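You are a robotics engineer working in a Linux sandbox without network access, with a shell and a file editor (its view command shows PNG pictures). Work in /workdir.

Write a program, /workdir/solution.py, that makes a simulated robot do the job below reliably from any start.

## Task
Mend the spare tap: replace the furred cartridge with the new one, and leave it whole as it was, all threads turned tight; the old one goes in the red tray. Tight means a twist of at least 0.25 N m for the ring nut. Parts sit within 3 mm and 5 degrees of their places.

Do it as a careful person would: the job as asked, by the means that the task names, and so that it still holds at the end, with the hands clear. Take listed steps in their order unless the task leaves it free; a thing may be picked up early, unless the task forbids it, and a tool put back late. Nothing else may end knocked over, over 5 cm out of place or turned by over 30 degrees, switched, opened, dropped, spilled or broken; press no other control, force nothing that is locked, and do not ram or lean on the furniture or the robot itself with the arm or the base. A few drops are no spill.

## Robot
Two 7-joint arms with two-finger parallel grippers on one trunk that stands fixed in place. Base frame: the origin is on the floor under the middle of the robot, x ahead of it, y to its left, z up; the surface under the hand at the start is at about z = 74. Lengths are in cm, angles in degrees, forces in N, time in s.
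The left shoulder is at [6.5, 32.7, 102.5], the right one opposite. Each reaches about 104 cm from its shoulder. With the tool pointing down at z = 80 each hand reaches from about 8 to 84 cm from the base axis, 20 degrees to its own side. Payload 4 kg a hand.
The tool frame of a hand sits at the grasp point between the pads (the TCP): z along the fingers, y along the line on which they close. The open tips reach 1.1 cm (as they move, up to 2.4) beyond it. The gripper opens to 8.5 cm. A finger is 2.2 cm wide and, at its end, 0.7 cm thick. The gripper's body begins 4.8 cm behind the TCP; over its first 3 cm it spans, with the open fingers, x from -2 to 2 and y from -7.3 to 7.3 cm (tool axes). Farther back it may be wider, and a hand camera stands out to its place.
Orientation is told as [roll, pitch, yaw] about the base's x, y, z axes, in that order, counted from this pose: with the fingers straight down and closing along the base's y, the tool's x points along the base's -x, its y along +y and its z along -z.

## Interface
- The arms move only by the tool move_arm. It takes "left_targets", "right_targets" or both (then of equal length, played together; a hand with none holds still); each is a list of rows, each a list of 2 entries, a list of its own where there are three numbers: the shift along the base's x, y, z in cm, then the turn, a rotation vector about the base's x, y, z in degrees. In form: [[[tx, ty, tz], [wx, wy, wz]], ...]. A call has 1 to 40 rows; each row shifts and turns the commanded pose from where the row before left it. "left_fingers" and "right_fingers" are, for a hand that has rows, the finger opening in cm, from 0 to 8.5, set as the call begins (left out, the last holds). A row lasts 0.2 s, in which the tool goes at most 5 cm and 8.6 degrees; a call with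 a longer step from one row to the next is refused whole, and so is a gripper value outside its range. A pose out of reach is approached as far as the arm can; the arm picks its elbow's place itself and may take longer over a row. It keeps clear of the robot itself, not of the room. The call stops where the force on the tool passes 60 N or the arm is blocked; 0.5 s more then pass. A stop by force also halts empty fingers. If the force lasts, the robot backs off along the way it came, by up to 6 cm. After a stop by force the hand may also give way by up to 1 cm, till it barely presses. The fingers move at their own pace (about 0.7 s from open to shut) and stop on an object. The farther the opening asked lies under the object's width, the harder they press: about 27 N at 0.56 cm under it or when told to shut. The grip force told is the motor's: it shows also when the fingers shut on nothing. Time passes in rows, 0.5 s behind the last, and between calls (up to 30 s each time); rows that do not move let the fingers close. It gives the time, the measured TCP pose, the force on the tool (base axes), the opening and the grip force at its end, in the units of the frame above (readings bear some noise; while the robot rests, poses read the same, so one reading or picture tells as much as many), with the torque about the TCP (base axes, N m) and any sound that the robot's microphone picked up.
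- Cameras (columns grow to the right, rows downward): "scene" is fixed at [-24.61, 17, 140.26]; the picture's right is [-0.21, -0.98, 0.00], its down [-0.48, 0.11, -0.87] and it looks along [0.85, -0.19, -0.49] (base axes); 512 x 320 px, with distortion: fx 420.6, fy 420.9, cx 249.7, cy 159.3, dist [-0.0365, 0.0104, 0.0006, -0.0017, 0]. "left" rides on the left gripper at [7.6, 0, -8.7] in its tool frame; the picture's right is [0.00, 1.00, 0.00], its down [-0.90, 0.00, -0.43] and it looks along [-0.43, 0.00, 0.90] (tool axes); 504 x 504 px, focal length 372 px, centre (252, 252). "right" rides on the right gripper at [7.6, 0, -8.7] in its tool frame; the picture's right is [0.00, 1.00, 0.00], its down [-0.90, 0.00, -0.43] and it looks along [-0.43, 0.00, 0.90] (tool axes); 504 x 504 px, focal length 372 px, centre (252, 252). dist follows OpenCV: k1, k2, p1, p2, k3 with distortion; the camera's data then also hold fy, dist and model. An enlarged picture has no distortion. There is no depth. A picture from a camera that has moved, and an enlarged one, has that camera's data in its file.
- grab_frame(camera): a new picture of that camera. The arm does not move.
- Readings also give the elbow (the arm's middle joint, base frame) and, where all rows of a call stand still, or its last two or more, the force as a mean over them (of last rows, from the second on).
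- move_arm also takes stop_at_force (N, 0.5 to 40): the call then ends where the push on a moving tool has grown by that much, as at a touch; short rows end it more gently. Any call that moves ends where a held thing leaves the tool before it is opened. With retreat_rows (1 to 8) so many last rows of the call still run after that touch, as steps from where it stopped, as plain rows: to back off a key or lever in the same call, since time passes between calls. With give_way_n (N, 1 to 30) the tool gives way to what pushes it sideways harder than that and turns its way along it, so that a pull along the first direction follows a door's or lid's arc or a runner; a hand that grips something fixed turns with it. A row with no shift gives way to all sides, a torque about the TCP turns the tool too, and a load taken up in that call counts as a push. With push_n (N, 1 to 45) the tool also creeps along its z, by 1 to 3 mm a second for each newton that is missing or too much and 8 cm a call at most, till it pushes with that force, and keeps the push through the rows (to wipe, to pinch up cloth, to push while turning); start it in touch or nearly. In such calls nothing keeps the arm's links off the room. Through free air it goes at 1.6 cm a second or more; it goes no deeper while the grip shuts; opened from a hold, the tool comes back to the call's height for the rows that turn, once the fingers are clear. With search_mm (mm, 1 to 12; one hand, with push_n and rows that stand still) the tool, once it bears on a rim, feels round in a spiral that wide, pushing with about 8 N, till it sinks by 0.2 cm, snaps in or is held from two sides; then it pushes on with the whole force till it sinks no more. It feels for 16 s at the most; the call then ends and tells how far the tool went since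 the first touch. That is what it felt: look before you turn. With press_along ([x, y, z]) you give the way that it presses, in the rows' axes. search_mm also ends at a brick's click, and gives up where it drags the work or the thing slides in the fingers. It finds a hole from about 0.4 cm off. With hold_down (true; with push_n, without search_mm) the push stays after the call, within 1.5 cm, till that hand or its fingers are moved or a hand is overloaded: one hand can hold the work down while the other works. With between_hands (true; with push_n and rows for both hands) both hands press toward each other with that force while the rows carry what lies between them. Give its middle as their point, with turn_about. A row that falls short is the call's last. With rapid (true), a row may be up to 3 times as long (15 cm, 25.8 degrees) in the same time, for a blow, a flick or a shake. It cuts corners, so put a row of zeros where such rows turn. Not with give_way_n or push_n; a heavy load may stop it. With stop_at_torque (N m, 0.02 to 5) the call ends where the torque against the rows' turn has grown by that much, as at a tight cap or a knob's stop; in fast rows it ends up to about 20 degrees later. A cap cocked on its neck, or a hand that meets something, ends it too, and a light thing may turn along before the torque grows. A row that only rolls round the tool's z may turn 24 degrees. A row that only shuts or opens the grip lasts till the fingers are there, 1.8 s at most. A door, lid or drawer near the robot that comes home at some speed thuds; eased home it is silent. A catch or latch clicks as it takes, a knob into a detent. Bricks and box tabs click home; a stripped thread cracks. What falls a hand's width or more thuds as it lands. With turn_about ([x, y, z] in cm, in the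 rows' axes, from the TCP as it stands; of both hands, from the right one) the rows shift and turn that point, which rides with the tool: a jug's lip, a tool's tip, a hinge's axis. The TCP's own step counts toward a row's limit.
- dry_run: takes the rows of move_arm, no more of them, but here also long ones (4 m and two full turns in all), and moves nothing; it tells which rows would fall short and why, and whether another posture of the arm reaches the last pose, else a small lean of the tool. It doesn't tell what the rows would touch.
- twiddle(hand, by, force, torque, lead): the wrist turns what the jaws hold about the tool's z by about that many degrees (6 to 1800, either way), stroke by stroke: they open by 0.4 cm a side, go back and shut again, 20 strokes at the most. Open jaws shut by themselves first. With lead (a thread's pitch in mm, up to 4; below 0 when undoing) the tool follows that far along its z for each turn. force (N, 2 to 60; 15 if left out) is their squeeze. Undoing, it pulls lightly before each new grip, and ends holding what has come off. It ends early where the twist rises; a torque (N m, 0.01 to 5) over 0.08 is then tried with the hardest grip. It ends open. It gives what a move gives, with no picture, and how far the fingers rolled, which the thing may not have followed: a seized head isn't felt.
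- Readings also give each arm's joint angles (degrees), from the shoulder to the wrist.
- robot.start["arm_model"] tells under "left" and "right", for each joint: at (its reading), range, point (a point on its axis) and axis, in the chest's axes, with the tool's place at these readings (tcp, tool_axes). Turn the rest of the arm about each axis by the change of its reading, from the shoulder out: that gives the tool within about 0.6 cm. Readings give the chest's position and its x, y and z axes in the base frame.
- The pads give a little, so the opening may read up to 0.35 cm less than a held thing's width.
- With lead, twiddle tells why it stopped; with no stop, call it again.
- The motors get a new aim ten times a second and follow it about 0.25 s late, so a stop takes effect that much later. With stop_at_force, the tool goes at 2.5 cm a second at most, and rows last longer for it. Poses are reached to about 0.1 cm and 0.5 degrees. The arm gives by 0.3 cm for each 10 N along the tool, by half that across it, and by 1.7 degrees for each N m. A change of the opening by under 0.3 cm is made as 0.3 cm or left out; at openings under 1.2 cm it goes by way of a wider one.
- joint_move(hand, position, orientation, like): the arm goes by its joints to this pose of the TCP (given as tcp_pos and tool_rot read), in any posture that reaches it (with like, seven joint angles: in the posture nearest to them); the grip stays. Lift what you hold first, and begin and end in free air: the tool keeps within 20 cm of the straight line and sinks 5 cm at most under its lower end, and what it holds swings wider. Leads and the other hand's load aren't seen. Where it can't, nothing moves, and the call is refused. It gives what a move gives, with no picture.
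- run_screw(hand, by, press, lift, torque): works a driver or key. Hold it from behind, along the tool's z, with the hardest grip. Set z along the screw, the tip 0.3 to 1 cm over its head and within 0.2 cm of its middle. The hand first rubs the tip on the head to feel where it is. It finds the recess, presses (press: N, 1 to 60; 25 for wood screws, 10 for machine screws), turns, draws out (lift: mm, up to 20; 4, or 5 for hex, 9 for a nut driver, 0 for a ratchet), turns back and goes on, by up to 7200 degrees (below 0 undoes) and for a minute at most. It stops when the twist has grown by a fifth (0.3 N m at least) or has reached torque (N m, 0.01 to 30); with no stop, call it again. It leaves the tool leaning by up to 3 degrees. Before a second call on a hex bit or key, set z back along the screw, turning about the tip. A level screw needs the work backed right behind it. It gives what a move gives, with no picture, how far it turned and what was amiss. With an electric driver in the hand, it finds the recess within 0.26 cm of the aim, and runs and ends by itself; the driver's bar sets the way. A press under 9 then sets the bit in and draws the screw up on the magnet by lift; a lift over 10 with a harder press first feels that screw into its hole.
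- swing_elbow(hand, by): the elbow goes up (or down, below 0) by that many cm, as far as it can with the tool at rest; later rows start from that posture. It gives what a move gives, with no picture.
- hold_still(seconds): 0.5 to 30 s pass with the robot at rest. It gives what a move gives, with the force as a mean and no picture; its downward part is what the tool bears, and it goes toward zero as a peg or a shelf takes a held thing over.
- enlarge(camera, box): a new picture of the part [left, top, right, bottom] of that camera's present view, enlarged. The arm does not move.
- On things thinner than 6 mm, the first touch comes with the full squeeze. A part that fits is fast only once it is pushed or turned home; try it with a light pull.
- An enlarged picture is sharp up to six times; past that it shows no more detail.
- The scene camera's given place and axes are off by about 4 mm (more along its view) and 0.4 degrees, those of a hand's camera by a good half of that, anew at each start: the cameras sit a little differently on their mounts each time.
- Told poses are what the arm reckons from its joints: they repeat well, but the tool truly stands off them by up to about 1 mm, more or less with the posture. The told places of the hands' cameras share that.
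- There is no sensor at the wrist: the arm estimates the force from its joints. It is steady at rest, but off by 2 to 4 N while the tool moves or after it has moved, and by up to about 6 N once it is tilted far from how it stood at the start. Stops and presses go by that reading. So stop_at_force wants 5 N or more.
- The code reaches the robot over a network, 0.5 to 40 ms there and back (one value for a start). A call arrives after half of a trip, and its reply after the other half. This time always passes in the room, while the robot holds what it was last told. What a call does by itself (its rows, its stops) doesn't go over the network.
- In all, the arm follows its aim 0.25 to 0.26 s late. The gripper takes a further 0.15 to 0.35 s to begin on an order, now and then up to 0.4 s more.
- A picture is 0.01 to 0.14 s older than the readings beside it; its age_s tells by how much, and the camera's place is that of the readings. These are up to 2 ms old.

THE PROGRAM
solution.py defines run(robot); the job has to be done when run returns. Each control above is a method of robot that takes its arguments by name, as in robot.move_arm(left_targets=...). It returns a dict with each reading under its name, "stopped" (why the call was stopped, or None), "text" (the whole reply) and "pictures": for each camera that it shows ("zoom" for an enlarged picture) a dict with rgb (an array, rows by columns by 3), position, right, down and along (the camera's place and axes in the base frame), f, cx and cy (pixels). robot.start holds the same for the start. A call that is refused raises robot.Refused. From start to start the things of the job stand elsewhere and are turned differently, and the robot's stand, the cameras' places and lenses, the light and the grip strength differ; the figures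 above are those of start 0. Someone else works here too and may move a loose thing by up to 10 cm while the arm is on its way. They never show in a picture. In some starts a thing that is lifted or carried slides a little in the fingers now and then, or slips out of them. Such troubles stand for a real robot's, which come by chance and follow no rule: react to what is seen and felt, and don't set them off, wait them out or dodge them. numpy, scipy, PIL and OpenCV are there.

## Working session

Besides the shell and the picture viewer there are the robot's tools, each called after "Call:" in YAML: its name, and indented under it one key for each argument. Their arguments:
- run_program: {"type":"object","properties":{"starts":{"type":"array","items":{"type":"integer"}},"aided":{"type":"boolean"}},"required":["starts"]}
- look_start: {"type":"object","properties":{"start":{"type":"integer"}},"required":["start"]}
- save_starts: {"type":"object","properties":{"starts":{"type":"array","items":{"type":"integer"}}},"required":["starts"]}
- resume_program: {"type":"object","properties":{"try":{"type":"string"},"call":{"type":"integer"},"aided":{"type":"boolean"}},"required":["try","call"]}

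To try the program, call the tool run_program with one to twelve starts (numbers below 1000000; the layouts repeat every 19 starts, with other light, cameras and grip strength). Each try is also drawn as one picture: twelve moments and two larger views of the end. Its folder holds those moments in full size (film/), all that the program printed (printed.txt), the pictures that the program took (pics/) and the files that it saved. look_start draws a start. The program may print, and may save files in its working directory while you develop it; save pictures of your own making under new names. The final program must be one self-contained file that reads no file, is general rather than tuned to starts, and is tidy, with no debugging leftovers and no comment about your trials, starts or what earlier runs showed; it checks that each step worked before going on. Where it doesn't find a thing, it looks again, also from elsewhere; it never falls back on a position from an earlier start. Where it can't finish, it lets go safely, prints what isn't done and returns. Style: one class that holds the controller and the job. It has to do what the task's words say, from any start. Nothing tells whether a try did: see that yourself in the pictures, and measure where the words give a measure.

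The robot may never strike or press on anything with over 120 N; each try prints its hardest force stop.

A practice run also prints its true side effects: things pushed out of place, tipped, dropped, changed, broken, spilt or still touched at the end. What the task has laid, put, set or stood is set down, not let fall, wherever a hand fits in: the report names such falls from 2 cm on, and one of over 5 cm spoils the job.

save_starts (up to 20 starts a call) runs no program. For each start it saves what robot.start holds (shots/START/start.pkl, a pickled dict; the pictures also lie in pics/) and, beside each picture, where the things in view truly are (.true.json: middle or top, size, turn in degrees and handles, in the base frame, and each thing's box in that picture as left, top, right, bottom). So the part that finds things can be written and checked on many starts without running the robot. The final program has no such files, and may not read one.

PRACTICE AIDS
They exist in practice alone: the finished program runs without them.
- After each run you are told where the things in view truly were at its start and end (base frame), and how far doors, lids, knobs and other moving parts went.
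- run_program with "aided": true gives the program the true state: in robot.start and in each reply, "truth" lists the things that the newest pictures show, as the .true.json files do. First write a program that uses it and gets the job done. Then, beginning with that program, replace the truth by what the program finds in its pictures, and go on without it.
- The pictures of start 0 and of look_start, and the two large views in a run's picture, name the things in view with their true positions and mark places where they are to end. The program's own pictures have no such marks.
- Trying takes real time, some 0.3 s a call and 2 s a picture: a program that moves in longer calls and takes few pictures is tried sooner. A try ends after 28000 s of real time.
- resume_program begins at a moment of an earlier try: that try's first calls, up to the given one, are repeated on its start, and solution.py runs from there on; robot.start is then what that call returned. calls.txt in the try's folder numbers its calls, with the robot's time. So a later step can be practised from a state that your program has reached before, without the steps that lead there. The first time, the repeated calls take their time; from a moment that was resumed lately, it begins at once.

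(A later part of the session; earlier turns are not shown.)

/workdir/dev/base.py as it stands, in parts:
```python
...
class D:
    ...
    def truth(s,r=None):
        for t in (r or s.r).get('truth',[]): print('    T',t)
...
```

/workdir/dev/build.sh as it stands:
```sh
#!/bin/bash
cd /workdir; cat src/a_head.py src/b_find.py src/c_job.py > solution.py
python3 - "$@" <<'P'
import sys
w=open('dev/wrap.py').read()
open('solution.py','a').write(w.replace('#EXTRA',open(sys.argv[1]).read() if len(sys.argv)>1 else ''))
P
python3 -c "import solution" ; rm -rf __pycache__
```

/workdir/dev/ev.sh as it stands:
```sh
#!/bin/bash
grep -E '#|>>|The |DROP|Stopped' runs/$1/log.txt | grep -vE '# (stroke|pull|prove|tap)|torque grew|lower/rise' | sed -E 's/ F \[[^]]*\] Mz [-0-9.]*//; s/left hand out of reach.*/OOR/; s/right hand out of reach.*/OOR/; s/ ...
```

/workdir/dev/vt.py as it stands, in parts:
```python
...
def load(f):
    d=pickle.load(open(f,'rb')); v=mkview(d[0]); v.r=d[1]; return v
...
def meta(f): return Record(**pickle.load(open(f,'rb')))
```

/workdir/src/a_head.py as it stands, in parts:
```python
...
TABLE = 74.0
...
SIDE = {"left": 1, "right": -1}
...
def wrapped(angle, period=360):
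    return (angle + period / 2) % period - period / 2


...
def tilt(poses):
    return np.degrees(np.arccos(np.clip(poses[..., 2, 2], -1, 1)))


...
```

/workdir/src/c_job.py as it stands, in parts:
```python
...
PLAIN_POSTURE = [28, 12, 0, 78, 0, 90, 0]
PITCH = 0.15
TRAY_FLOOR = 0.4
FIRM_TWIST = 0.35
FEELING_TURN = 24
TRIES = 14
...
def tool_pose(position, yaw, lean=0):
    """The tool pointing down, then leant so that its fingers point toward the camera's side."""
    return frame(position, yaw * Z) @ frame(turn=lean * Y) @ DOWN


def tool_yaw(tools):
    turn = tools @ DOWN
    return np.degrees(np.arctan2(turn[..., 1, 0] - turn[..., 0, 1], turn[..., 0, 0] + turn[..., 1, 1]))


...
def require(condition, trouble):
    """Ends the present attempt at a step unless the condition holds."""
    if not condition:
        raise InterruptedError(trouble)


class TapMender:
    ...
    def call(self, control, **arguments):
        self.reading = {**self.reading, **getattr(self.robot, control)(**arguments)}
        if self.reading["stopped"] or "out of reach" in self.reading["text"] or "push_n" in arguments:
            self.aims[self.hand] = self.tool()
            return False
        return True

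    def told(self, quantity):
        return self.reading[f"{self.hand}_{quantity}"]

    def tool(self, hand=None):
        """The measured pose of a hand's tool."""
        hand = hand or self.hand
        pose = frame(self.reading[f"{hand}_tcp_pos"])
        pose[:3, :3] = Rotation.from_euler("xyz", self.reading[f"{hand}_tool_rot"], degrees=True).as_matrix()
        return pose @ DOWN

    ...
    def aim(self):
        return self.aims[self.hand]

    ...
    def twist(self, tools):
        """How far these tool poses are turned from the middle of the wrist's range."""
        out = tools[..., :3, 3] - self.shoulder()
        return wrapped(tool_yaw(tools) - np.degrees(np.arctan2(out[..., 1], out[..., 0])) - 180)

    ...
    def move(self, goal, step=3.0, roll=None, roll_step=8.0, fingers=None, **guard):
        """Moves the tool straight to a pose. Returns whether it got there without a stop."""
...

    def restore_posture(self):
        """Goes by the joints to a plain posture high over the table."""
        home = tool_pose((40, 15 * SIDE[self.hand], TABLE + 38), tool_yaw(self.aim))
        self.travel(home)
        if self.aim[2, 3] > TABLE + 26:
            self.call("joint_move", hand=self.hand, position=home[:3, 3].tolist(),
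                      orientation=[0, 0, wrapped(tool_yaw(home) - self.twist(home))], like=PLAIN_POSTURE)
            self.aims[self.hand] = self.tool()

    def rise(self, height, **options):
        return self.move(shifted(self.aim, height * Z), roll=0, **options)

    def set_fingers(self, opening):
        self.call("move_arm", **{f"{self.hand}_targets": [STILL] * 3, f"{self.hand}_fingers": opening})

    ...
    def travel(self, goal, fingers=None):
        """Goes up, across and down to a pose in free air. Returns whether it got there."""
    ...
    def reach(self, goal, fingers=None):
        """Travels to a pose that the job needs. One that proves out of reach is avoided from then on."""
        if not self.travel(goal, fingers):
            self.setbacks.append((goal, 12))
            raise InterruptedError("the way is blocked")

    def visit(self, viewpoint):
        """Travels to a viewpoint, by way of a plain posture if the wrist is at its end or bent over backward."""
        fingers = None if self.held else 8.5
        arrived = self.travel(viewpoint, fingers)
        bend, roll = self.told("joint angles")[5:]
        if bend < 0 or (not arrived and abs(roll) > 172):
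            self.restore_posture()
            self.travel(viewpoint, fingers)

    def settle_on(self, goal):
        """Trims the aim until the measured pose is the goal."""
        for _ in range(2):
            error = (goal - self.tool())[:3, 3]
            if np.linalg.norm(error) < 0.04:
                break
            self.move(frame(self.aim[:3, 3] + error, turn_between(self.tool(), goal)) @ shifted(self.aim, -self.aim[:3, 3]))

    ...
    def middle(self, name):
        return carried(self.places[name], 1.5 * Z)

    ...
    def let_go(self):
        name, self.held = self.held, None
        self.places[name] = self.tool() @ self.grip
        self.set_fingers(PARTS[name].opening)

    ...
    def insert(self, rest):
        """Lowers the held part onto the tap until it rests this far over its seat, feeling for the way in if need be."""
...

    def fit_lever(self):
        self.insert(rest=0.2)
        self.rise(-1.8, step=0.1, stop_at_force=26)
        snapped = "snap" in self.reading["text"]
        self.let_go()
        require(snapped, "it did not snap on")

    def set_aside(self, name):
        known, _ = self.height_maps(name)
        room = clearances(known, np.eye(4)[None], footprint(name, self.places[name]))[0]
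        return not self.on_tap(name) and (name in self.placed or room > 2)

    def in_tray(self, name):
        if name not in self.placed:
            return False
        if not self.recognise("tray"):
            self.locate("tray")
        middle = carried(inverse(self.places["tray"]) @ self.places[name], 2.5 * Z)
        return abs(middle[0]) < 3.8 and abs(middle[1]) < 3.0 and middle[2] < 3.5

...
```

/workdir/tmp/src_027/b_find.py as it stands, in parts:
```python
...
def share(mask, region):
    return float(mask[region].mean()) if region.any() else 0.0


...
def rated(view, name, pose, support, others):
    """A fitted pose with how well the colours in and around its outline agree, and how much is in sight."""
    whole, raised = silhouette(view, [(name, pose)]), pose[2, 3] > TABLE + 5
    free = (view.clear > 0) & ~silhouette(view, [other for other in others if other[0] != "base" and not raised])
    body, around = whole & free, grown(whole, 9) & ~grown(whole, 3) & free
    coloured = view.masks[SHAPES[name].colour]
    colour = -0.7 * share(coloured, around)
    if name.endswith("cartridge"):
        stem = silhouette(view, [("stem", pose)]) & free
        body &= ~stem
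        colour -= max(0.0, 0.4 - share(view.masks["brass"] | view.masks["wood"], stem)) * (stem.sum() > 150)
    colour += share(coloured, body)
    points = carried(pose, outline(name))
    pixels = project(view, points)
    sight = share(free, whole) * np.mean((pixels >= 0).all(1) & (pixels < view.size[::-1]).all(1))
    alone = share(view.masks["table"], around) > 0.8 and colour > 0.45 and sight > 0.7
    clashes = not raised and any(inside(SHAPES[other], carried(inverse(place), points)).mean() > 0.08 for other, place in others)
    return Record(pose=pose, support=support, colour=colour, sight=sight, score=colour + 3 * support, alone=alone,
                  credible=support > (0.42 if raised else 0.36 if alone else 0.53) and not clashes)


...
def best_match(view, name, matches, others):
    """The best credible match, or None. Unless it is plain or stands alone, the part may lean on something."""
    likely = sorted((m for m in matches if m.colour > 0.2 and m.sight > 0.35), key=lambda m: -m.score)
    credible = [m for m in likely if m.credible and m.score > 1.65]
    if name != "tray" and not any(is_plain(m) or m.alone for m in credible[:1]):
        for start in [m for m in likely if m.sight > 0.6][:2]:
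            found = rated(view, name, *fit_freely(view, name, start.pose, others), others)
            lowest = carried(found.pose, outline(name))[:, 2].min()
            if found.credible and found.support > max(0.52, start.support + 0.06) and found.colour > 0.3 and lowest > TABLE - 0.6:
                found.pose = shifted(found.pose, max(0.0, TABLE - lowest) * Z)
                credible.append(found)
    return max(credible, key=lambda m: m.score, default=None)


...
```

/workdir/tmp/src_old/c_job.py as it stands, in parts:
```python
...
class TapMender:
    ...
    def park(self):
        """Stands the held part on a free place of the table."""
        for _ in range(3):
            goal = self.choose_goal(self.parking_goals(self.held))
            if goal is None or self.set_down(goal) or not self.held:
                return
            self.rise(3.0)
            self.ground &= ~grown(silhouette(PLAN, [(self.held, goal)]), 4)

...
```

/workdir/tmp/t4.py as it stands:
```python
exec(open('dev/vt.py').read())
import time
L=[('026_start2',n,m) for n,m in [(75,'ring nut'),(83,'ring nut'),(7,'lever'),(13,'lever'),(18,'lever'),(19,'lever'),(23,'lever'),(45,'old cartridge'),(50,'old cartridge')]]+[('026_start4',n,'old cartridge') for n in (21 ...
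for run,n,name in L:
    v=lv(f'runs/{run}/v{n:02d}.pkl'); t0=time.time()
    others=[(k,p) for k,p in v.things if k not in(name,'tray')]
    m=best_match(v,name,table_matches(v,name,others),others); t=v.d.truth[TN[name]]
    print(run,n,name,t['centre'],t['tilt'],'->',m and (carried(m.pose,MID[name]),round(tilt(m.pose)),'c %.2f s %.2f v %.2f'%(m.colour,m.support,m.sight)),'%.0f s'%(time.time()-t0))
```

```bash
cd /workdir && python3 - <<'E'
def edit(p,*pairs):
    s=open(p).read()
    for a,b in pairs:
        assert s.count(a)==1,(a,s.count(a))
        s=s.replace(a,b)
    open(p,'w').write(s)
edit('src/c_job.py',('''    def fit_lever(self):
        self.insert(rest=0.2)
        self.rise(-1.8, step=0.1, stop_at_force=26)
        snapped = "snap" in self.reading["text"]
        self.let_go()
        require(snapped, "it did not snap on")
''','''    def fit_lever(self):
        """Puts the lever on the stem and presses it home with the shut fingers."""
        self.insert(rest=0.2)
        self.let_go()
        require(self.move(tool_pose(self.tap[:3, 3] + PRESSING_HEIGHT * Z, tool_yaw(self.aim)), step=1.0), "the way is blocked")
        self.set_fingers(0)
        self.rise(-2.6, step=0.1, stop_at_force=28)
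        snapped = "snap" in self.reading["text"]
        self.rise(2.6)
        require(snapped, "it did not snap on")
'''),("TRAY_FLOOR = 0.4\n","TRAY_FLOOR = 0.4\nPRESSING_HEIGHT = 17.8\n"),
("and middle[2] < 3.5","and middle[2] < 3.7"))
edit('src/b_find.py',('''alone = share(view.masks["table"], around)''','''alone = share(view.masks["table"] | view.masks["red"], around)'''),
('''            if found.credible and found.support > max(0.52, start.support + 0.06) and found.colour > 0.3 and lowest > TABLE - 0.6:
''','''            better = found.support > max(0.52, start.support + 0.06) and found.colour > 0.3
            if found.credible and better and lowest > TABLE - 0.6 and (tilt(found.pose) > 8 or lowest > TABLE + 5):
'''))
E
python3 tmp/t4.py | cut -c1-150; bash dev/build.sh
```

```text
026_start2 75 ring nut [64.7, 14.5, 75.6] 180 -> (array([64.84, 14.71, 75.7 ]), 180, 'c 0.63 s 0.78 v 0.61') 1 s
026_start2 83 ring nut [56.9, 3.7, 76.5] 90 -> (array([56.87,  3.75, 76.55]), 90, 'c 0.70 s 0.61 v 1.00') 2 s
026_start2 7 lever [56.7, 7.8, 76.1] 164 -> (array([57.13,  7.76, 75.37]), 173, 'c 0.79 s 0.62 v 0.95') 3 s
026_start2 13 lever [51.3, 12.6, 75.6] 90 -> (array([51.39, 12.55, 75.61]), 90, 'c 0.54 s 0.52 v 1.00') 2 s
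026_start2 18 lever [56.3, 12.5, 75.6] 90 -> (array([56.35, 12.48, 75.61]), 90, 'c 0.53 s 0.46 v 1.00') 3 s
026_start2 19 lever [56.3, 12.5, 75.6] 90 -> (array([56.23, 12.44, 75.61]), 90, 'c 0.56 s 0.38 v 1.00') 2 s
026_start2 23 lever [56.3, 12.5, 75.6] 90 -> (array([63.28, 12.73, 75.61]), 90, 'c 0.53 s 0.53 v 0.78') 2 s
026_start2 45 old cartridge [40.8, -1.5, 77.4] 0 -> (array([40.78, -1.49, 77.4 ]), 0, 'c 0.87 s 0.49 v 1.00') 2 s
026_start2 50 old cartridge [40.8, -1.5, 77.4] 0 -> (array([40.81, -1.55, 77.4 ]), 0, 'c 0.95 s 0.49 v 1.00') 2 s
026_start4 21 old cartridge [58.4, 1.6, 75.8] 90 -> (array([58.41,  1.58, 75.75]), 90, 'c 0.99 s 0.59 v 1.00') 1 s
026_start4 27 old cartridge [52.3, 20.7, 77.4] 0 -> (array([52.35, 20.74, 77.4 ]), 0, 'c 0.93 s 0.43 v 1.00') 1 s
026_start4 28 old cartridge [52.3, 20.7, 77.4] 0 -> (array([52.31, 20.72, 77.4 ]), 0, 'c 0.89 s 0.38 v 1.00') 1 s
026_start4 29 old cartridge [52.3, 20.7, 77.4] 0 -> (array([52.4 , 20.79, 77.4 ]), 0, 'c 0.91 s 0.47 v 1.00') 1 s
026_start4 31 old cartridge [52.3, 20.7, 77.4] 0 -> None 1 s
026_start4 32 old cartridge [52.3, 20.7, 77.4] 0 -> None 1 s
025_start4 7 lever [25.5, 4.2, 75.1] 176 -> (array([25.42,  4.19, 75.37]), 173, 'c 0.44 s 0.58 v 1.00') 9 s
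025_start4 9 lever [25.5, 4.2, 75.1] 176 -> (array([25.46,  4.13, 75.37]), 173, 'c 0.44 s 0.62 v 1.00') 6 s
025_start4 11 lever [25.5, 4.2, 75.1] 176 -> None 15 s
025_start4 19 lever [25.5, 4.2, 75.1] 176 -> (array([25.45,  4.2 , 75.37]), 173, 'c 0.34 s 0.56 v 1.00') 23 s
025_start4 22 lever [25.5, 4.2, 75.1] 176 -> None 26 s
025_start4 25 lever [25.5, 4.2, 75.1] 176 -> None 18 s
```

Call:
run_program:
  starts: [53,40,43]
  aided: true

```text
start 53: the program ran to its end; ended at 723 s after 486 calls; force stops 0; side effects: none; picture: runs/033_start53/film.png
truly, at the start (base frame, cm): new cartridge middle [51.0, -19.8, 77.4], turned 3.0 degrees; ring nut middle [43.9, -7.0, 83.3], turned -45.0 degrees; tap lever middle [41.4, -9.5, 87.4], turned -45.0 degrees; red tray top [62.3, -2.8, 74.4], turned -45.0 degrees; blue caramel jar middle [58.8, -26.8, 76.2], turned -45.0 degrees; brown carton left bottom flap middle [66.3, -39.0, 74.8], turned to 0.0 degrees (shut 90.0, open 0.0); red jam jar middle [65.8, -19.7, 76.2], turned -45.0 degrees; brown carton front bottom flap middle [68.2, -41.4, 74.2], turned to 0.0 degrees (shut 90.0, open 0.0); brown carton left wall middle [72.5, -32.8, 74.8], turned to 2.0 degrees (shut 90.0, open 0.0)
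truly, at the end (base frame, cm): new cartridge middle [51.0, -19.8, 77.4], turned 3.0 degrees; ring nut middle [51.7, 2.2, 75.6], turned 17.0 degrees; tap lever middle [56.6, -15.1, 76.0], turned -1.0 degrees; furred cartridge middle [42.0, -17.3, 77.4], turned -161.0 degrees; red tray top [62.3, -2.8, 74.4], turned -45.0 degrees; striped tea towel middle [48.7, 57.1, 100.8], its own corners [[61.2, 45.9, 88.7], [38.8, 68.1, 87.4], [36.9, 68.0, 89.9], [58.5, 45.8, 88.7]], 6% lying open
truly, parts that move: brown carton left bottom flap turns from 90 (shut) to 0 (open) degrees: 0 at the start, 0 to 0 on the way, 0 at the end; brown carton front bottom flap turns from 90 (shut) to 0 (open) degrees: 0 at the start, 0 to 0 on the way, 0 at the end; brown carton left wall turns from 90 (shut) to 0 (open) degrees: 2 at the start, 2 to 2 on the way, 2 at the end; brown carton left top flap turns from 90 (shut) to 0 (open) degrees: 0 at the start, 0 to 0 on the way, 0 at the end; brown carton front top flap turns from 90 (shut) to 0 (open) degrees: 0 at the start, 0 to 0 on the way, 0 at the end; brown carton back wall turns from 90 (shut) to 0 (open) degrees: 178 at the start, 178 to 178 on the way, 178 at the end
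 The lever: the way is blocked. The lever: the way is blocked. The lever: the way is blocked. The ring nut: the way is blocked. The ring nut: the way is blocked. The ring nut: the way is blocked. The ring nut: the way is blocked. The ring nut: the way is blocked. The ring nut: the way is blocked. The ring nut: the way is blocked. The ring nut: the way is blocked. The ring nut: the way is blocked. The ring nut: the way is blocked. The ring nut: the way is blocked. The ring nut: the way is blocked. The ring nut: the way is blocked. The old cartridge: the way is blocked. The old cartridge: the way is blocked. The old cartridge: the way is blocked. The old cartridge: the way is blocked. The old cartridge: it found no proper footing. The old cartridge: the way is blocked. The old cartridge: the way is blocked. The old cartridge: the way is blocked. The old cartridge: it is no longer where it was seen. The old cartridge: the way is blocked. The old cartridge: the way is blocked. The old cartridge: the way is blocked. The old cartridge: the way is blocked. The old cartridge: the way is blocked. Stopped: the old cartridge could not be brought to its place. right looks 52 cpu 79 grip 37.6 Ez 111.0 Ey -56.4 -22.08  inserts 0 twists

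start 40: the program ran to its end; ended at 549 s after 303 calls; force stops 0; side effects: none; picture: runs/033_start40/film.png
truly, at the start (base frame, cm): new cartridge middle [57.7, 5.3, 77.4], turned 125.0 degrees; ring nut middle [51.0, 0.1, 83.3], turned -45.0 degrees; tap lever middle [48.5, -2.4, 87.4], turned -45.0 degrees; red tray top [69.4, 4.3, 74.4], turned -45.0 degrees; red tray middle [69.4, 4.3, 75.1], turned -45.0 degrees; mixer tap leaflet middle [80.7, 17.6, 87.3], turned -50.0 degrees
truly, at the end (base frame, cm): ring nut middle [51.0, 0.1, 83.3], turned -7.0 degrees; tap lever middle [48.5, -2.4, 87.4], turned -44.0 degrees; furred cartridge middle [69.5, 4.3, 77.8], turned -21.0 degrees; red tray top [69.4, 4.3, 74.4], turned -45.0 degrees; striped tea towel middle [55.7, 64.2, 100.8], its own corners [[68.3, 53.0, 88.7], [45.9, 75.1, 87.4], [44.0, 75.1, 89.9], [65.5, 52.9, 88.7]], 6% lying open
truly, parts that move: brown carton left wall turns from 90 (shut) to 0 (open) degrees: 2 at the start, 2 to 2 on the way, 2 at the end; brown carton left bottom flap turns from 90 (shut) to 0 (open) degrees: 0 at the start, 0 to 0 on the way, 0 at the end; brown carton left top flap turns from 90 (shut) to 0 (open) degrees: 0 at the start, 0 to 0 on the way, 0 at the end; brown carton front bottom flap turns from 90 (shut) to 0 (open) degrees: 0 at the start, 0 to 0 on the way, 0 at the end; brown carton front top flap turns from 90 (shut) to 0 (open) degrees: 0 at the start, 0 to 0 on the way, 0 at the end
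 The new cartridge: it is no longer where it was seen. The tap is mended. left looks 38 cpu 28 grip 27.3 Ez 122.8 Ey -0.79 34.2  inserts 3 twists 0.1 0.13 0.3 0.17 0.03 0.61 0.67

start 43: the program ran to its end; ended at 535 s after 298 calls; force stops 0; side effects: none; picture: runs/033_start43/film.png
truly, at the start (base frame, cm): new cartridge middle [53.4, -8.0, 77.4], turned -31.0 degrees; ring nut middle [43.9, 0.1, 83.3], turned -45.0 degrees; tap lever middle [41.4, -2.4, 87.4], turned -45.0 degrees; red tray top [62.3, 4.3, 74.4], turned -45.0 degrees; blue caramel jar middle [58.8, -19.7, 76.2], turned -45.0 degrees; red jam jar middle [65.8, -12.7, 76.2], turned -45.0 degrees; brown carton left bottom flap middle [66.4, -31.9, 74.8], turned to 0.0 degrees (shut 90.0, open 0.0)
truly, at the end (base frame, cm): ring nut middle [43.9, 0.1, 83.3], turned 90.0 degrees; tap lever middle [41.5, -2.4, 87.4], turned -45.0 degrees; furred cartridge middle [62.5, 4.1, 77.8], turned 176.0 degrees; red tray top [62.3, 4.3, 74.4], turned -45.0 degrees; striped tea towel middle [48.7, 64.2, 100.8], its own corners [[61.2, 53.0, 88.7], [38.8, 75.1, 87.4], [36.9, 75.1, 89.9], [58.5, 52.9, 88.7]], 6% lying open
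truly, parts that move: brown carton left bottom flap turns from 90 (shut) to 0 (open) degrees: 0 at the start, 0 to 0 on the way, 0 at the end; brown carton left wall turns from 90 (shut) to 0 (open) degrees: 2 at the start, 2 to 2 on the way, 2 at the end; brown carton left top flap turns from 90 (shut) to 0 (open) degrees: 0 at the start, 0 to 0 on the way, 0 at the end; brown carton front bottom flap turns from 90 (shut) to 0 (open) degrees: 0 at the start, 0 to 0 on the way, 0 at the end; brown carton front top flap turns from 90 (shut) to 0 (open) degrees: 0 at the start, 0 to 0 on the way, 0 at the end; brown carton back bottom flap turns from 90 (shut) to 0 (open) degrees: 0 at the start, 0 to 0 on the way, 0 at the end; brown carton back wall turns from 90 (shut) to 0 (open) degrees: 178 at the start, 178 to 178 on the way, 178 at the end
 The tap is mended. left looks 35 cpu 32 grip 30.5 Ez 121.4 Ey -3.5 35.7  inserts 3 twists 0.13 0.0 0.04 0.0 0.01 0.58 0.46
```

```bash
cd /workdir && sed -E 's/ F \[[^]]*\] Mz [-0-9.]*//; s/right hand out of reach.*/OOR/; s/ +/ /g' runs/033_start53/log.txt | cut -c1-170 | head -50; grep -m2 'out of reach' runs/033_start53/log.txt | cut -c1-400;  for s in 033_start40 033_start43; do grep -A4 'fit_lever/let_go\|insert lever' runs/$s/log.txt | tail -5 | sed -E 's/ Mz [-0-9.]*//; s/ J \[.*\] E \[[^]]*\]//; s/the force on the tool changed.*/FORCE/; s/ +/ /g' | cut -c1-190; done; head -c 600 runs/033_start53/calls.txt; python3 -c "
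import pickle
d=pickle.load(open('runs/033_start53/v01.pkl','rb'))['r']
print({k:v for k,v in d.items() if k.startswith('right') })"
```

```text
 v01 survey
 v02 survey
 1 9.6 clear_arm/rise l [37.07, 6.22, 116.18] [0.0, -0.1, -0.1] g 8.53 J [0, 97, 140] E [14, 27, 143] 
 2 10.5 survey/clear_arm l [34.29, 6.18, 113.29] [0.0, -0.1, -0.1] g 8.53 J [0, 90, 137] E [12, 28, 144] 
 3 13.5 survey/clear_arm l [27.91, 32.03, 112.05] [0.0, 0.4, 89.9] g 8.53 J [3, 89, 82] E [-3, 38, 143] 
 4 16.0 visit/travel r [44.07, -7.12, 103.99] [-0.4, 0.1, -35.9] g 8.53 J [30, 84, 85] E [29, -34, 138] 
 5 20.2 visit/travel r [44.07, -7.16, 94.98] [-0.3, 0.1, -35.8] g 8.53 J [36, 71, 80] E [32, -34, 136] 
 v03 sight_tap
 7 25.1 visit/travel r [44.05, -7.15, 95.02] [0.0, -0.1, -145.9] g 8.53 J [33, 70, -28] E [31, -34, 137] 
 v04 sight_tap
 9 29.8 visit/travel r [43.9, -7.0, 95.04] [-0.2, 0.0, 104.0] g 8.53 J [34, 69, -138] E [31, -34, 137] 
 v05 sight_tap
 # tap [43.93 -7.02] yaws [-135.3, -135.2, -134.1] mount [ 0.08 -0.18 -0.19] res [[-0.05, -0.0, 0.15], [-0.05, -0.04, -0.27], [-0.02, -0.02, 0.13]] true [43.9, -7.0, 83.3
 11 32.7 visit/travel r [43.85, -6.99, 94.54] [-0.2, -0.1, 134.3] g 8.53 J [40, 72, -114] E [33, -35, 135] 
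 v06 locate
 # find lever v6 at [43.9 -7. 85.4] tilt 0 err [0.06 0.01 0.05] eyaw 0.1 c 0.73 s 0.68 v 1.00
 13 37.0 reach/travel r [43.89, -6.97, 94.55] [0.0, 0.0, -134.6] g 6.45 J [55, 86, -36] E [40, -38, 127] 
 14 38.7 reach/travel r [43.88, -6.96, 91.65] [-0.1, -0.1, -134.8] g 6.45 J [57, 83, -38] E [40, -38, 126] 
 15 40.9 _run_code/take r [43.83, -6.93, 87.99] [0.0, 0.0, -134.8] g 6.45 J [60, 79, -40] E [42, -38, 124] 
 16 41.6 take/settle_on r [43.9, -7.05, 87.9] [-0.1, 0.0, -134.8] g 6.45 J [60, 79, -40] E [42, -38, 124] 
 17 42.4 take/settle_on r [43.97, -7.0, 87.99] [-0.1, 0.0, -134.8] g 6.45 J [60, 79, -40] E [42, -38, 124] 
 18 44.1 close_on/set_fingers r [43.96, -6.98, 88.01] [-0.1, 0.0, -135.2] g 4.21 J [60, 79, -40] E [42, -38, 124] 
 19 47.7 take/rise r [43.99, -7.0, 89.54] [-0.1, 0.0, -135.2] g 4.21 J [59, 80, -39] E [41, -38, 125] >> heard: pop
 20 49.3 travel/rise r [43.98, -7.05, 93.1] [-0.1, 0.0, -135.2] g 4.21 J [56, 84, -37] E [40, -38, 127] 
 21 50.6 reach/travel r [45.37, -3.39, 93.07] [0.1, 0.3, -111.4] g 4.21 J [61, 90, -16] E [42, -35, 123] >> OOR
 22 51.6 travel/raise_elbow r [45.37, -3.42, 93.05] [0.1, 0.3, -111.5] g 4.21 J [58, 86, -14] E [41, -35, 125] >> OOR
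 23 52.4 reach/travel r [45.45, -3.37, 93.12] [0.1, 0.3, -111.0] g 4.21 J [58, 87, -13] E [41, -35, 125] >> OOR
 24 53.2 travel/raise_elbow r [45.45, -3.37, 93.09] [0.1, 0.3, -111.0] g 4.21 J [58, 86, -13] E [41, -35, 125] >> OOR
The lever: the way is blocked; trying again.
 25 54.8 reach/travel r [45.57, -3.27, 93.06] [0.1, 0.4, -113.0] g 4.21 J [59, 87, -15] E [42, -35, 125] >> OOR
 26 55.7 travel/raise_elbow r [45.58, -3.27, 93.08] [0.1, 0.4, -113.0] g 4.21 J [58, 86, -15] E [41, -35, 125] >> OOR
 27 56.4 reach/travel r [45.74, -3.16, 93.1] [0.1, 0.4, -113.9] g 4.21 J [58, 87, -16] E [41, -34, 125] >> OOR
 28 57.3 travel/raise_elbow r [45.75, -3.19, 93.1] [0.1, 0.5, -114.0] g 4.21 J [58, 86, -16] E [41, -34, 125] >> OOR
The lever: the way is blocked; trying again.
 29 58.7 reach/travel r [46.06, -3.17, 93.15] [0.1, 0.8, -118.3] g 4.21 J [57, 85, -19] E [41, -34, 126] >> OOR
 30 59.5 travel/raise_elbow r [46.05, -3.15, 93.16] [0.1, 0.8, -118.3] g 4.21 J [57, 85, -19] E [41, -34, 126] >> OOR
 31 60.3 reach/travel r [46.35, -3.05, 93.12] [-0.4, 1.0, -122.3] g 4.21 J [58, 86, -22] E [41, -35, 125] >> OOR
 32 61.1 travel/raise_elbow r [46.36, -3.05, 93.13] [-0.4, 1.0, -122.3] g 4.21 J [58, 86, -22] E [41, -35, 125] >> OOR
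The lever: the way is blocked; trying again.
 33 63.4 reach/travel r [56.56, -11.65, 93.18] [0.1, 0.2, -90.1] g 4.21 J [65, 94, 26] E [43, -40, 121] 
 34 64.2 reach/travel r [56.52, -11.57, 93.06] [0.2, 0.1, -90.2] g 4.21 J [65, 94, 26] E [43, -40, 121] 
 v07 park
 36 65.1 reach/travel r [56.52, -11.57, 93.06] [0.2, 0.1, -90.2] g 4.21 J [65, 94, 26] E [43, -40, 121] 
 37 71.1 reach/travel r [56.59, -11.54, 79.52] [0.2, 0.1, -90.2] g 4.21 J [75, 83, 20] E [46, -41, 114] 
 v08 measure_grip
 # grip lever v8 at [ 56.6 -11.6 76.9] tilt 0 err [ 0.13 -0.02 -0.06] eyaw 0.9 [0.64] in tool [-0.09 -0.02 2.62]
 39 72.2 set_down/hold_over r [56.61, -11.54, 79.52] [0.2, 0.2, -91.2] g 4.21 J [75, 83, 19] E [46, -41, 114] 
 40 73.0 hold_over/settle_on r [56.55, -11.53, 79.65] [-0.2, -0.1, -91.1] g 4.21 J [74, 83, 20] E [46, -41, 114] 
 41 73.7 hold_over/settle_on r [56.75, -11.59, 79.66] [-0.2, -0.1, -91.1] g 4.21 J [74, 83, 20] E [46, -41, 114] 
 42 75.5 lower/rise r [56.7, -11.61, 77.08] [-0.2, -0.1, -91.1] g 4.21 J [76, 81, 19] E [46, -41, 112] 
 21   50.6 reach/travel             r [45.37, -3.39, 93.07] [0.1, 0.3, -111.4] F [-1.0, -0.9, -0.5] Mz 0.01 g 4.21 J [61, 90, -16] E [42, -35, 123] >> right hand out of reach, approached as far as the arm can: row 4 (row 4: joint 1 at its end (1 is at the shoulder); short by 1.0 cm and 6.0 degrees)
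 22   51.6 travel/raise_elbow       r [45.37, -3.42, 93.05] [0.1, 0.3, -111.5] F [-0.2, -1.4, -1.3] Mz -0.12 g 4.21 J [58, 86, -14] E [41, -35, 125] >> right hand out of reach, approached as far as the arm can: row 1
 # insert lever -0.04
290 527.9 let_go/set_fingers l [50.97, 0.1, 88.16] [0.0, -0.5, -134.0] F [-0.3, 1.3, 1.5] g 6.43 
291 529.3 _run_code/fit_lever l [50.96, 0.07, 91.77] [-0.1, 0.2, -134.1] F [-0.6, 0.4, -0.1] g 6.43 
292 531.2 fit_lever/set_fingers l [50.95, 0.08, 91.74] [-0.1, 0.2, -134.1] F [-0.6, 0.4, 0.0] g 0.0 
293 536.9 fit_lever/rise l [51.04, 0.03, 90.6] [0.3, 0.1, -134.1] F [-5.5, 4.3, 22.3] g 0.0 >> heard: snap
 # insert lever 0.05
285 513.5 let_go/set_fingers l [43.83, 0.09, 88.14] [0.2, -0.1, -133.7] F [0.4, -0.6, 1.2] g 6.44 
286 514.8 _run_code/fit_lever l [43.92, 0.08, 91.82] [-0.2, 0.1, -133.7] F [0.2, 1.7, 1.6] g 6.44 
287 517.3 fit_lever/set_fingers l [43.91, 0.08, 91.81] [-0.1, 0.1, -133.7] F [-0.1, 1.4, 1.5] g 0.0 
288 523.1 fit_lever/rise l [43.98, 0.0, 90.6] [0.3, 0.0, -133.7] F [-3.6, 4.0, 25.8] g 0.0 >> heard: snap
1 9.6 s move_arm
2 10.5 s move_arm
3 13.5 s move_arm
4 16.0 s move_arm
5 20.2 s move_arm
6 20.2 s grab_frame
7 25.1 s move_arm
8 25.1 s grab_frame
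9 29.8 s move_arm
10 29.9 s grab_frame
11 32.7 s move_arm
12 32.7 s grab_frame
13 37.0 s move_arm
14 38.7 s move_arm
15 40.9 s move_arm
16 41.6 s move_arm
17 42.4 s move_arm
18 44.1 s move_arm
19 47.7 s move_arm
20 49.3 s move_arm
21 50.6 s move_arm
22 51.6 s swing_elbow
23 52.4 s move_arm
24 53.2 s swing_elbow
25 54.8 s move_arm
26 55.7 s swing_elbow
27 56.4 s move_arm
28 57.3 s swing_elbow
29 58.7 s move_arm
30 59.5 s swing_elbow
31 60.3 s move_ar{'right_tcp_pos': [42.25, -34.26, 107.12], 'right_tool_rot': [0.0, -0.1, -0.1], 'right_wrist_force': [0.0, 0.0, 0.0], 'right_moment': [0.0, 0.0, 0.0], 'right_finger_gap': 8.53, 'right_gripper_force': 0.0, 'right_joint angles': [116.3, -34.7, 81.1, 95.5, 34.3, 90.4, 143.1], 'right_elbow': [17.3, -53.53, 137.41]}
```

```bash
cd /workdir && cat > dev/ed.py <<'E'
def edit(p,*pairs):
    s=open(p).read()
    for a,b in pairs:
        assert s.count(a)==1,(a,s.count(a))
        s=s.replace(a,b)
    open(p,'w').write(s)
def cut(p,a,b,new):
    s=open(p).read(); i=s.index(a); j=s.index(b,i); open(p,'w').write(s[:i]+new+s[j:])
J='src/c_job.py'; F='src/b_find.py'; H='src/a_head.py'
E
python3 - <<'E'
exec(open('dev/ed.py').read())
edit(J,("self.rise(-2.6, step=0.1, stop_at_force=28)","self.rise(-3.8, step=0.1, stop_at_force=28)"),("        self.rise(2.6)\n","        self.rise(3.0)\n"),
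('''            self.setbacks.append((goal, 12))
''','''            self.setbacks.append((goal, 12))
            self.untangle()
'''))
cut(J,'    def restore_posture(self):','    def rise(self','''    def untangle(self):
        """Goes to a plain posture high over the table if the arm is bent over backward or a joint is at its end.

        Returns whether that was needed.
        """
        angles = np.array(self.told("joint angles"))
        if abs(angles[0]) < 95 and angles[5] > 0 and np.abs(angles).max() < 172:
            return False
        home = tool_pose((40, 15 * SIDE[self.hand], TABLE + 38), tool_yaw(self.aim))
        self.travel(home)
        if self.aim[2, 3] > TABLE + 26:
            with suppress(self.robot.Refused):
                self.call("joint_move", hand=self.hand, position=home[:3, 3].tolist(),
                          orientation=[0, 0, wrapped(tool_yaw(home) - self.twist(home))], like=PLAIN_POSTURE)
                self.aims[self.hand] = self.tool()
        return True

''')
cut(J,'    def visit(self, viewpoint):','    def settle_on','''    def visit(self, viewpoint):
        """Travels to a viewpoint, with the fingers open if they are empty."""
        fingers = None if self.held else 8.5
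        self.travel(viewpoint, fingers)
        if self.untangle():
            self.travel(viewpoint, fingers)

''')
E
bash dev/build.sh
```

```text
(no output)
```

Call:
run_program:
  starts: [53,49,44]
  aided: true

```text
start 53: the program ran to its end; ended at 576 s after 311 calls; force stops 0; side effects: none; picture: runs/034_start53/film.png
truly, at the start (base frame, cm): new cartridge middle [51.0, -19.8, 77.4], turned 3.0 degrees; ring nut middle [43.9, -7.0, 83.3], turned -45.0 degrees; tap lever middle [41.4, -9.5, 87.4], turned -45.0 degrees; red tray top [62.3, -2.8, 74.4], turned -45.0 degrees; blue caramel jar middle [58.8, -26.8, 76.2], turned -45.0 degrees; brown carton left bottom flap middle [66.3, -39.0, 74.8], turned to 0.0 degrees (shut 90.0, open 0.0); red jam jar middle [65.8, -19.7, 76.2], turned -45.0 degrees; brown carton front bottom flap middle [68.2, -41.4, 74.2], turned to 0.0 degrees (shut 90.0, open 0.0); brown carton left wall middle [72.5, -32.8, 74.8], turned to 2.0 degrees (shut 90.0, open 0.0)
truly, at the end (base frame, cm): new cartridge middle [43.9, -7.0, 83.8], turned 1.0 degrees; ring nut middle [43.9, -7.0, 83.3], turned 48.0 degrees; tap lever middle [41.4, -9.5, 87.4], turned -45.0 degrees; furred cartridge middle [62.5, -2.7, 77.8], turned -45.0 degrees; red tray top [62.3, -2.8, 74.4], turned -45.0 degrees; striped tea towel middle [48.7, 57.1, 100.8], its own corners [[61.2, 45.9, 88.7], [38.8, 68.1, 87.4], [36.9, 68.0, 89.9], [58.5, 45.8, 88.7]], 6% lying open
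truly, parts that move: brown carton left bottom flap turns from 90 (shut) to 0 (open) degrees: 0 at the start, 0 to 0 on the way, 0 at the end; brown carton front bottom flap turns from 90 (shut) to 0 (open) degrees: 0 at the start, 0 to 0 on the way, 0 at the end; brown carton left wall turns from 90 (shut) to 0 (open) degrees: 2 at the start, 2 to 2 on the way, 2 at the end; brown carton left top flap turns from 90 (shut) to 0 (open) degrees: 0 at the start, 0 to 0 on the way, 0 at the end; brown carton front top flap turns from 90 (shut) to 0 (open) degrees: 0 at the start, 0 to 0 on the way, 0 at the end; brown carton back wall turns from 90 (shut) to 0 (open) degrees: 178 at the start, 178 to 178 on the way, 178 at the end; brown carton back bottom flap turns from 90 (shut) to 0 (open) degrees: 0 at the start, 0 to 0 on the way, 0 at the end
 The new cartridge: it is no longer where it was seen. The tap is mended. right looks 40 cpu 47 grip 37.2 Ez 123.79 Ey -38.89 0.01  inserts 3 twists 0.04 0.04 0.05 0.05 0.09 0.68 0.65

start 49: the program ran to its end; ended at 673 s after 360 calls; force stops 0; side effects: none; picture: runs/034_start49/film.png
truly, at the start (base frame, cm): new cartridge middle [41.6, -17.2, 77.4], turned -113.0 degrees; ring nut middle [43.9, -7.0, 83.3], turned -45.0 degrees; tap lever middle [41.4, -9.5, 87.4], turned -45.0 degrees; red tray top [55.7, -7.5, 74.4], turned 81.0 degrees; blue caramel jar middle [58.8, -26.8, 76.2], turned -45.0 degrees; brown carton left bottom flap middle [66.3, -39.0, 74.8], turned to 0.0 degrees (shut 90.0, open 0.0)
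truly, at the end (base frame, cm): new cartridge middle [43.9, -7.0, 83.8], turned -122.0 degrees; ring nut middle [43.9, -7.0, 83.3], turned -151.0 degrees; tap lever middle [41.5, -9.5, 87.4], turned -45.0 degrees; furred cartridge middle [55.6, -7.5, 77.8], turned -44.0 degrees; red tray top [55.7, -7.5, 74.4], turned 81.0 degrees; striped tea towel middle [48.7, 57.1, 100.8], its own corners [[61.2, 45.9, 88.7], [38.8, 68.1, 87.4], [36.9, 68.0, 89.9], [58.5, 45.8, 88.7]], 6% lying open
truly, parts that move: brown carton left bottom flap turns from 90 (shut) to 0 (open) degrees: 0 at the start, 0 to 0 on the way, 0 at the end; brown carton left wall turns from 90 (shut) to 0 (open) degrees: 2 at the start, 2 to 2 on the way, 2 at the end; brown carton left top flap turns from 90 (shut) to 0 (open) degrees: 0 at the start, 0 to 0 on the way, 0 at the end; brown carton front bottom flap turns from 90 (shut) to 0 (open) degrees: 0 at the start, 0 to 0 on the way, 0 at the end; brown carton front top flap turns from 90 (shut) to 0 (open) degrees: 0 at the start, 0 to 0 on the way, 0 at the end; brown carton back wall turns from 90 (shut) to 0 (open) degrees: 178 at the start, 178 to 178 on the way, 178 at the end; brown carton back top flap turns from 90 (shut) to 0 (open) degrees: 0 at the start, 0 to 0 on the way, 0 at the end; brown carton back bottom flap turns from 90 (shut) to 0 (open) degrees: 0 at the start, 0 to 0 on the way, 0 at the end
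 The ring nut: slip. The new cartridge: it is no longer where it was seen. The ring nut: it is no longer where it was seen. The tap is mended. right looks 46 cpu 75 grip 29.6 Ez 106.19 Ey -38.2 -0.29  inserts 3 twists 0.19 0.05 0.34 0.09 0.2 0.63 0.73

start 44: the program ran to its end; ended at 545 s after 303 calls; force stops 0; side effects: none; picture: runs/034_start44/film.png
truly, at the start (base frame, cm): new cartridge middle [59.5, 3.6, 77.4], turned -47.0 degrees; ring nut middle [51.0, -7.0, 83.3], turned -45.0 degrees; tap lever middle [48.5, -9.5, 87.4], turned -45.0 degrees; red tray top [63.1, -10.0, 74.4], turned 169.0 degrees
truly, at the end (base frame, cm): new cartridge middle [51.0, -7.0, 83.8], turned -51.0 degrees; ring nut middle [51.0, -7.0, 83.3], turned 114.0 degrees; tap lever middle [48.6, -9.5, 87.4], turned -44.0 degrees; furred cartridge middle [63.2, -9.8, 77.8], turned -51.0 degrees; red tray top [63.2, -9.8, 74.4], turned 170.0 degrees; striped tea towel middle [55.7, 57.1, 100.8], its own corners [[68.3, 45.9, 88.7], [45.9, 68.1, 87.4], [44.0, 68.0, 89.9], [65.5, 45.8, 88.7]], 6% lying open
truly, parts that move: brown carton left wall turns from 90 (shut) to 0 (open) degrees: 2 at the start, 2 to 2 on the way, 2 at the end; brown carton left bottom flap turns from 90 (shut) to 0 (open) degrees: 0 at the start, 0 to 0 on the way, 0 at the end; brown carton left top flap turns from 90 (shut) to 0 (open) degrees: 0 at the start, 0 to 0 on the way, 0 at the end; brown carton front bottom flap turns from 90 (shut) to 0 (open) degrees: 0 at the start, 0 to 0 on the way, 0 at the end; brown carton front top flap turns from 90 (shut) to 0 (open) degrees: 0 at the start, 0 to 0 on the way, 0 at the end; brown carton back top flap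 turns from 90 (shut) to 0 (open) degrees: 0 at the start, 0 to 0 on the way, 0 at the end
 The lever: it is no longer where it was seen. The tap is mended. right looks 38 cpu 30 grip 27.4 Ez 120.78 Ey -35.51 -1.3  inserts 3 twists 0.1 -0.09 0.13 0.07 0.07 0.42 0.65
```

```bash
cd /workdir && for s in 033_start40 034_start53 034_start49 034_start44; do echo == $s; bash dev/ev.sh $s | grep -B2 -A2 'no longer' | cut -c1-150; done; bash dev/ev.sh 034_start49 | grep -A8 'slipped' | cut -c1-150; python3 - <<'E'
exec(open('/workdir/dev/vt.py').read())
last=None
for f in sorted(glob.glob('runs/034_start44/v*.pkl')):
    d=meta(f); t=d.truth.get('red tray'); k=t and (t['top'],t['yaw'])
    if k!=last: print(f[-7:-4],d.who,k,d.held,{n:np.round(p[:2,3],1).tolist() for n,p in d.places.items()})
    last=k
E
```

```text
== 033_start40
 # find new cartridge v19 at [57.7 5.3 74. ] tilt 0 err [0.02 0.04 0. ] c 0.86 s 0.61 v 1.00
 # find new cartridge v20 at [56.4 4.3 74. ] tilt 0 err [-4.27 5.27 0. ] c -0.07 s 0.09 v 1.00
The new cartridge: it is no longer where it was seen.
 # find new cartridge v21 at [60.6 -1.1 74. ] tilt 0 err [-0.06 -0.1 0. ] c 0.95 s 0.80 v 1.00
 # find new cartridge v22 at [60.6 -1. 74. ] tilt 0 err [-0.06 0. 0. ] c 0.89 s 0.68 v 1.00
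== 034_start53
 # find new cartridge v19 at [ 50.9 -19.8 74. ] tilt 0 err [-0.09 0.01 0. ] c 0.86 s 0.69 v 1.00
 # find new cartridge v20 at [ 50.7 -19.3 74. ] tilt 0 err [ 8.55 -0.39 0. ] c -0.40 s 0.03 v 1.00
The new cartridge: it is no longer where it was seen.
 # find new cartridge v21 at [ 42.2 -18.9 74. ] tilt 0 err [ 0.07 -0.02 0. ] c 0.72 s 0.63 v 1.00
 # find new cartridge v22 at [ 42.2 -19. 74. ] tilt 0 err [ 0.05 -0.1 0. ] c 0.81 s 0.63 v 1.00
== 034_start49
 # find new cartridge v20 at [ 41.6 -17.3 74. ] tilt 0 err [-0.03 -0.06 0. ] c 0.85 s 0.74 v 1.00
 # find new cartridge v21 at [ 40.6 -16.2 74. ] tilt 0 err [-8.49 6.77 0. ] c -0.40 s 0.04 v 1.00
The new cartridge: it is no longer where it was seen.
 # find new cartridge v22 at [ 49.2 -23.1 74. ] tilt 0 err [ 0.08 -0.05 0. ] c 0.90 s 0.69 v 1.00
 # find new cartridge v23 at [ 49.1 -22.9 74. ] tilt 0 err [-0.03 0.05 0. ] c 0.80 s 0.65 v 1.00
--
 # find ring nut v28 at [ 66. -25.9 76.5] tilt 90 err [-0.06 0.01 0.05] ttilt 90 c 0.70 s 0.54 v 1.00
 # find ring nut v29 at [ 66.1 -25.8 76.5] tilt 90 err [-0.01 0.13 0.05] ttilt 90 c 0.20 s 0.31 v 1.00
The ring nut: it is no longer where it was seen.
 # find ring nut v30 at [ 66.1 -25.9 76.5] tilt 90 err [-0.03 -0.02 0.05] ttilt 90 c 0.70 s 0.55 v 1.00
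 # find ring nut v31 at [ 66.1 -25.8 76.5] tilt 90 err [-0.03 0.15 0.05] ttilt 90 c 0.80 s 0.48 v 1.00
== 034_start44
 # find lever v29 at [ 56.2 -21.1 74. ] tilt 0 err [0.06 0.09 0.05] eyaw -0.6 c 0.83 s 0.66 v 1.00
 # find lever v30 at [ 56.9 -20.2 74. ] tilt 0 err [-5.55 -3.19 0.05] eyaw 15.6 c 0.00 s 0.06 v 1.00
The lever: it is no longer where it was seen.
 # find lever v31 at [ 61.8 -17.6 74. ] tilt 0 err [0.14 0.07 0.05] eyaw -0.4 c 0.76 s 0.78 v 1.00
 # find lever v32 at [ 61.8 -17.6 74. ] tilt 0 err [0.07 0.08 0.05] eyaw 0.4 c 0.77 s 0.67 v 1.00
The ring nut: it slipped out of the fingers.
 # find ring nut None v11 [66.5, -24.3, 76.5] 90
 # find ring nut None v12 [66.5, -24.3, 76.5] 90
 # find ring nut v13 at [ 66.2 -26. 76.6] tilt 90 err [ 0.05 -0.11 0.05] ttilt 90 c 0.67 s 0.56 v 1.00
 # find ring nut v14 at [ 66. -25.9 76.6] tilt 90 err [-0.06 -0. 0.05] ttilt 90 c 0.69 s 0.62 v 1.00
 # find old cartridge v15 at [43.9 -7.1 80.5] tilt 0 err [-0.02 -0.05 0.14] c 0.70 s 0.58 v 1.00
 # find tray v16 at [55.7 -7.6 74. ] tilt 0 err [ 0.01 -0.13 -0. ] c 0.87 s 0.66 v 0.90
 # grip old cartridge v17 at [55.8 -7.7 77.5] tilt 0 err [ 0.06 -0.12 0.32] [0.59] in tool [ 0.19 -0.02 4.85]
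 # setdown 0.27
v01 survey ([63.1, -10.0, 74.4], 169.0) None {}
v34 follow ([63.2, -9.9, 74.4], 170.0) None {'tray': [63.1, -9.9], 'lever': [61.8, -17.6], 'old cartridge': [63.1, -9.9], 'new cartridge': [51.0, -6.9], 'ring nut': [51.0, -7.1]}
v35 measure_grip ([63.2, -9.8, 74.4], 170.0) lever {'tray': [63.1, -9.9], 'old cartridge': [63.1, -9.9], 'new cartridge': [51.0, -6.9], 'ring nut': [51.0, -7.1]}
```

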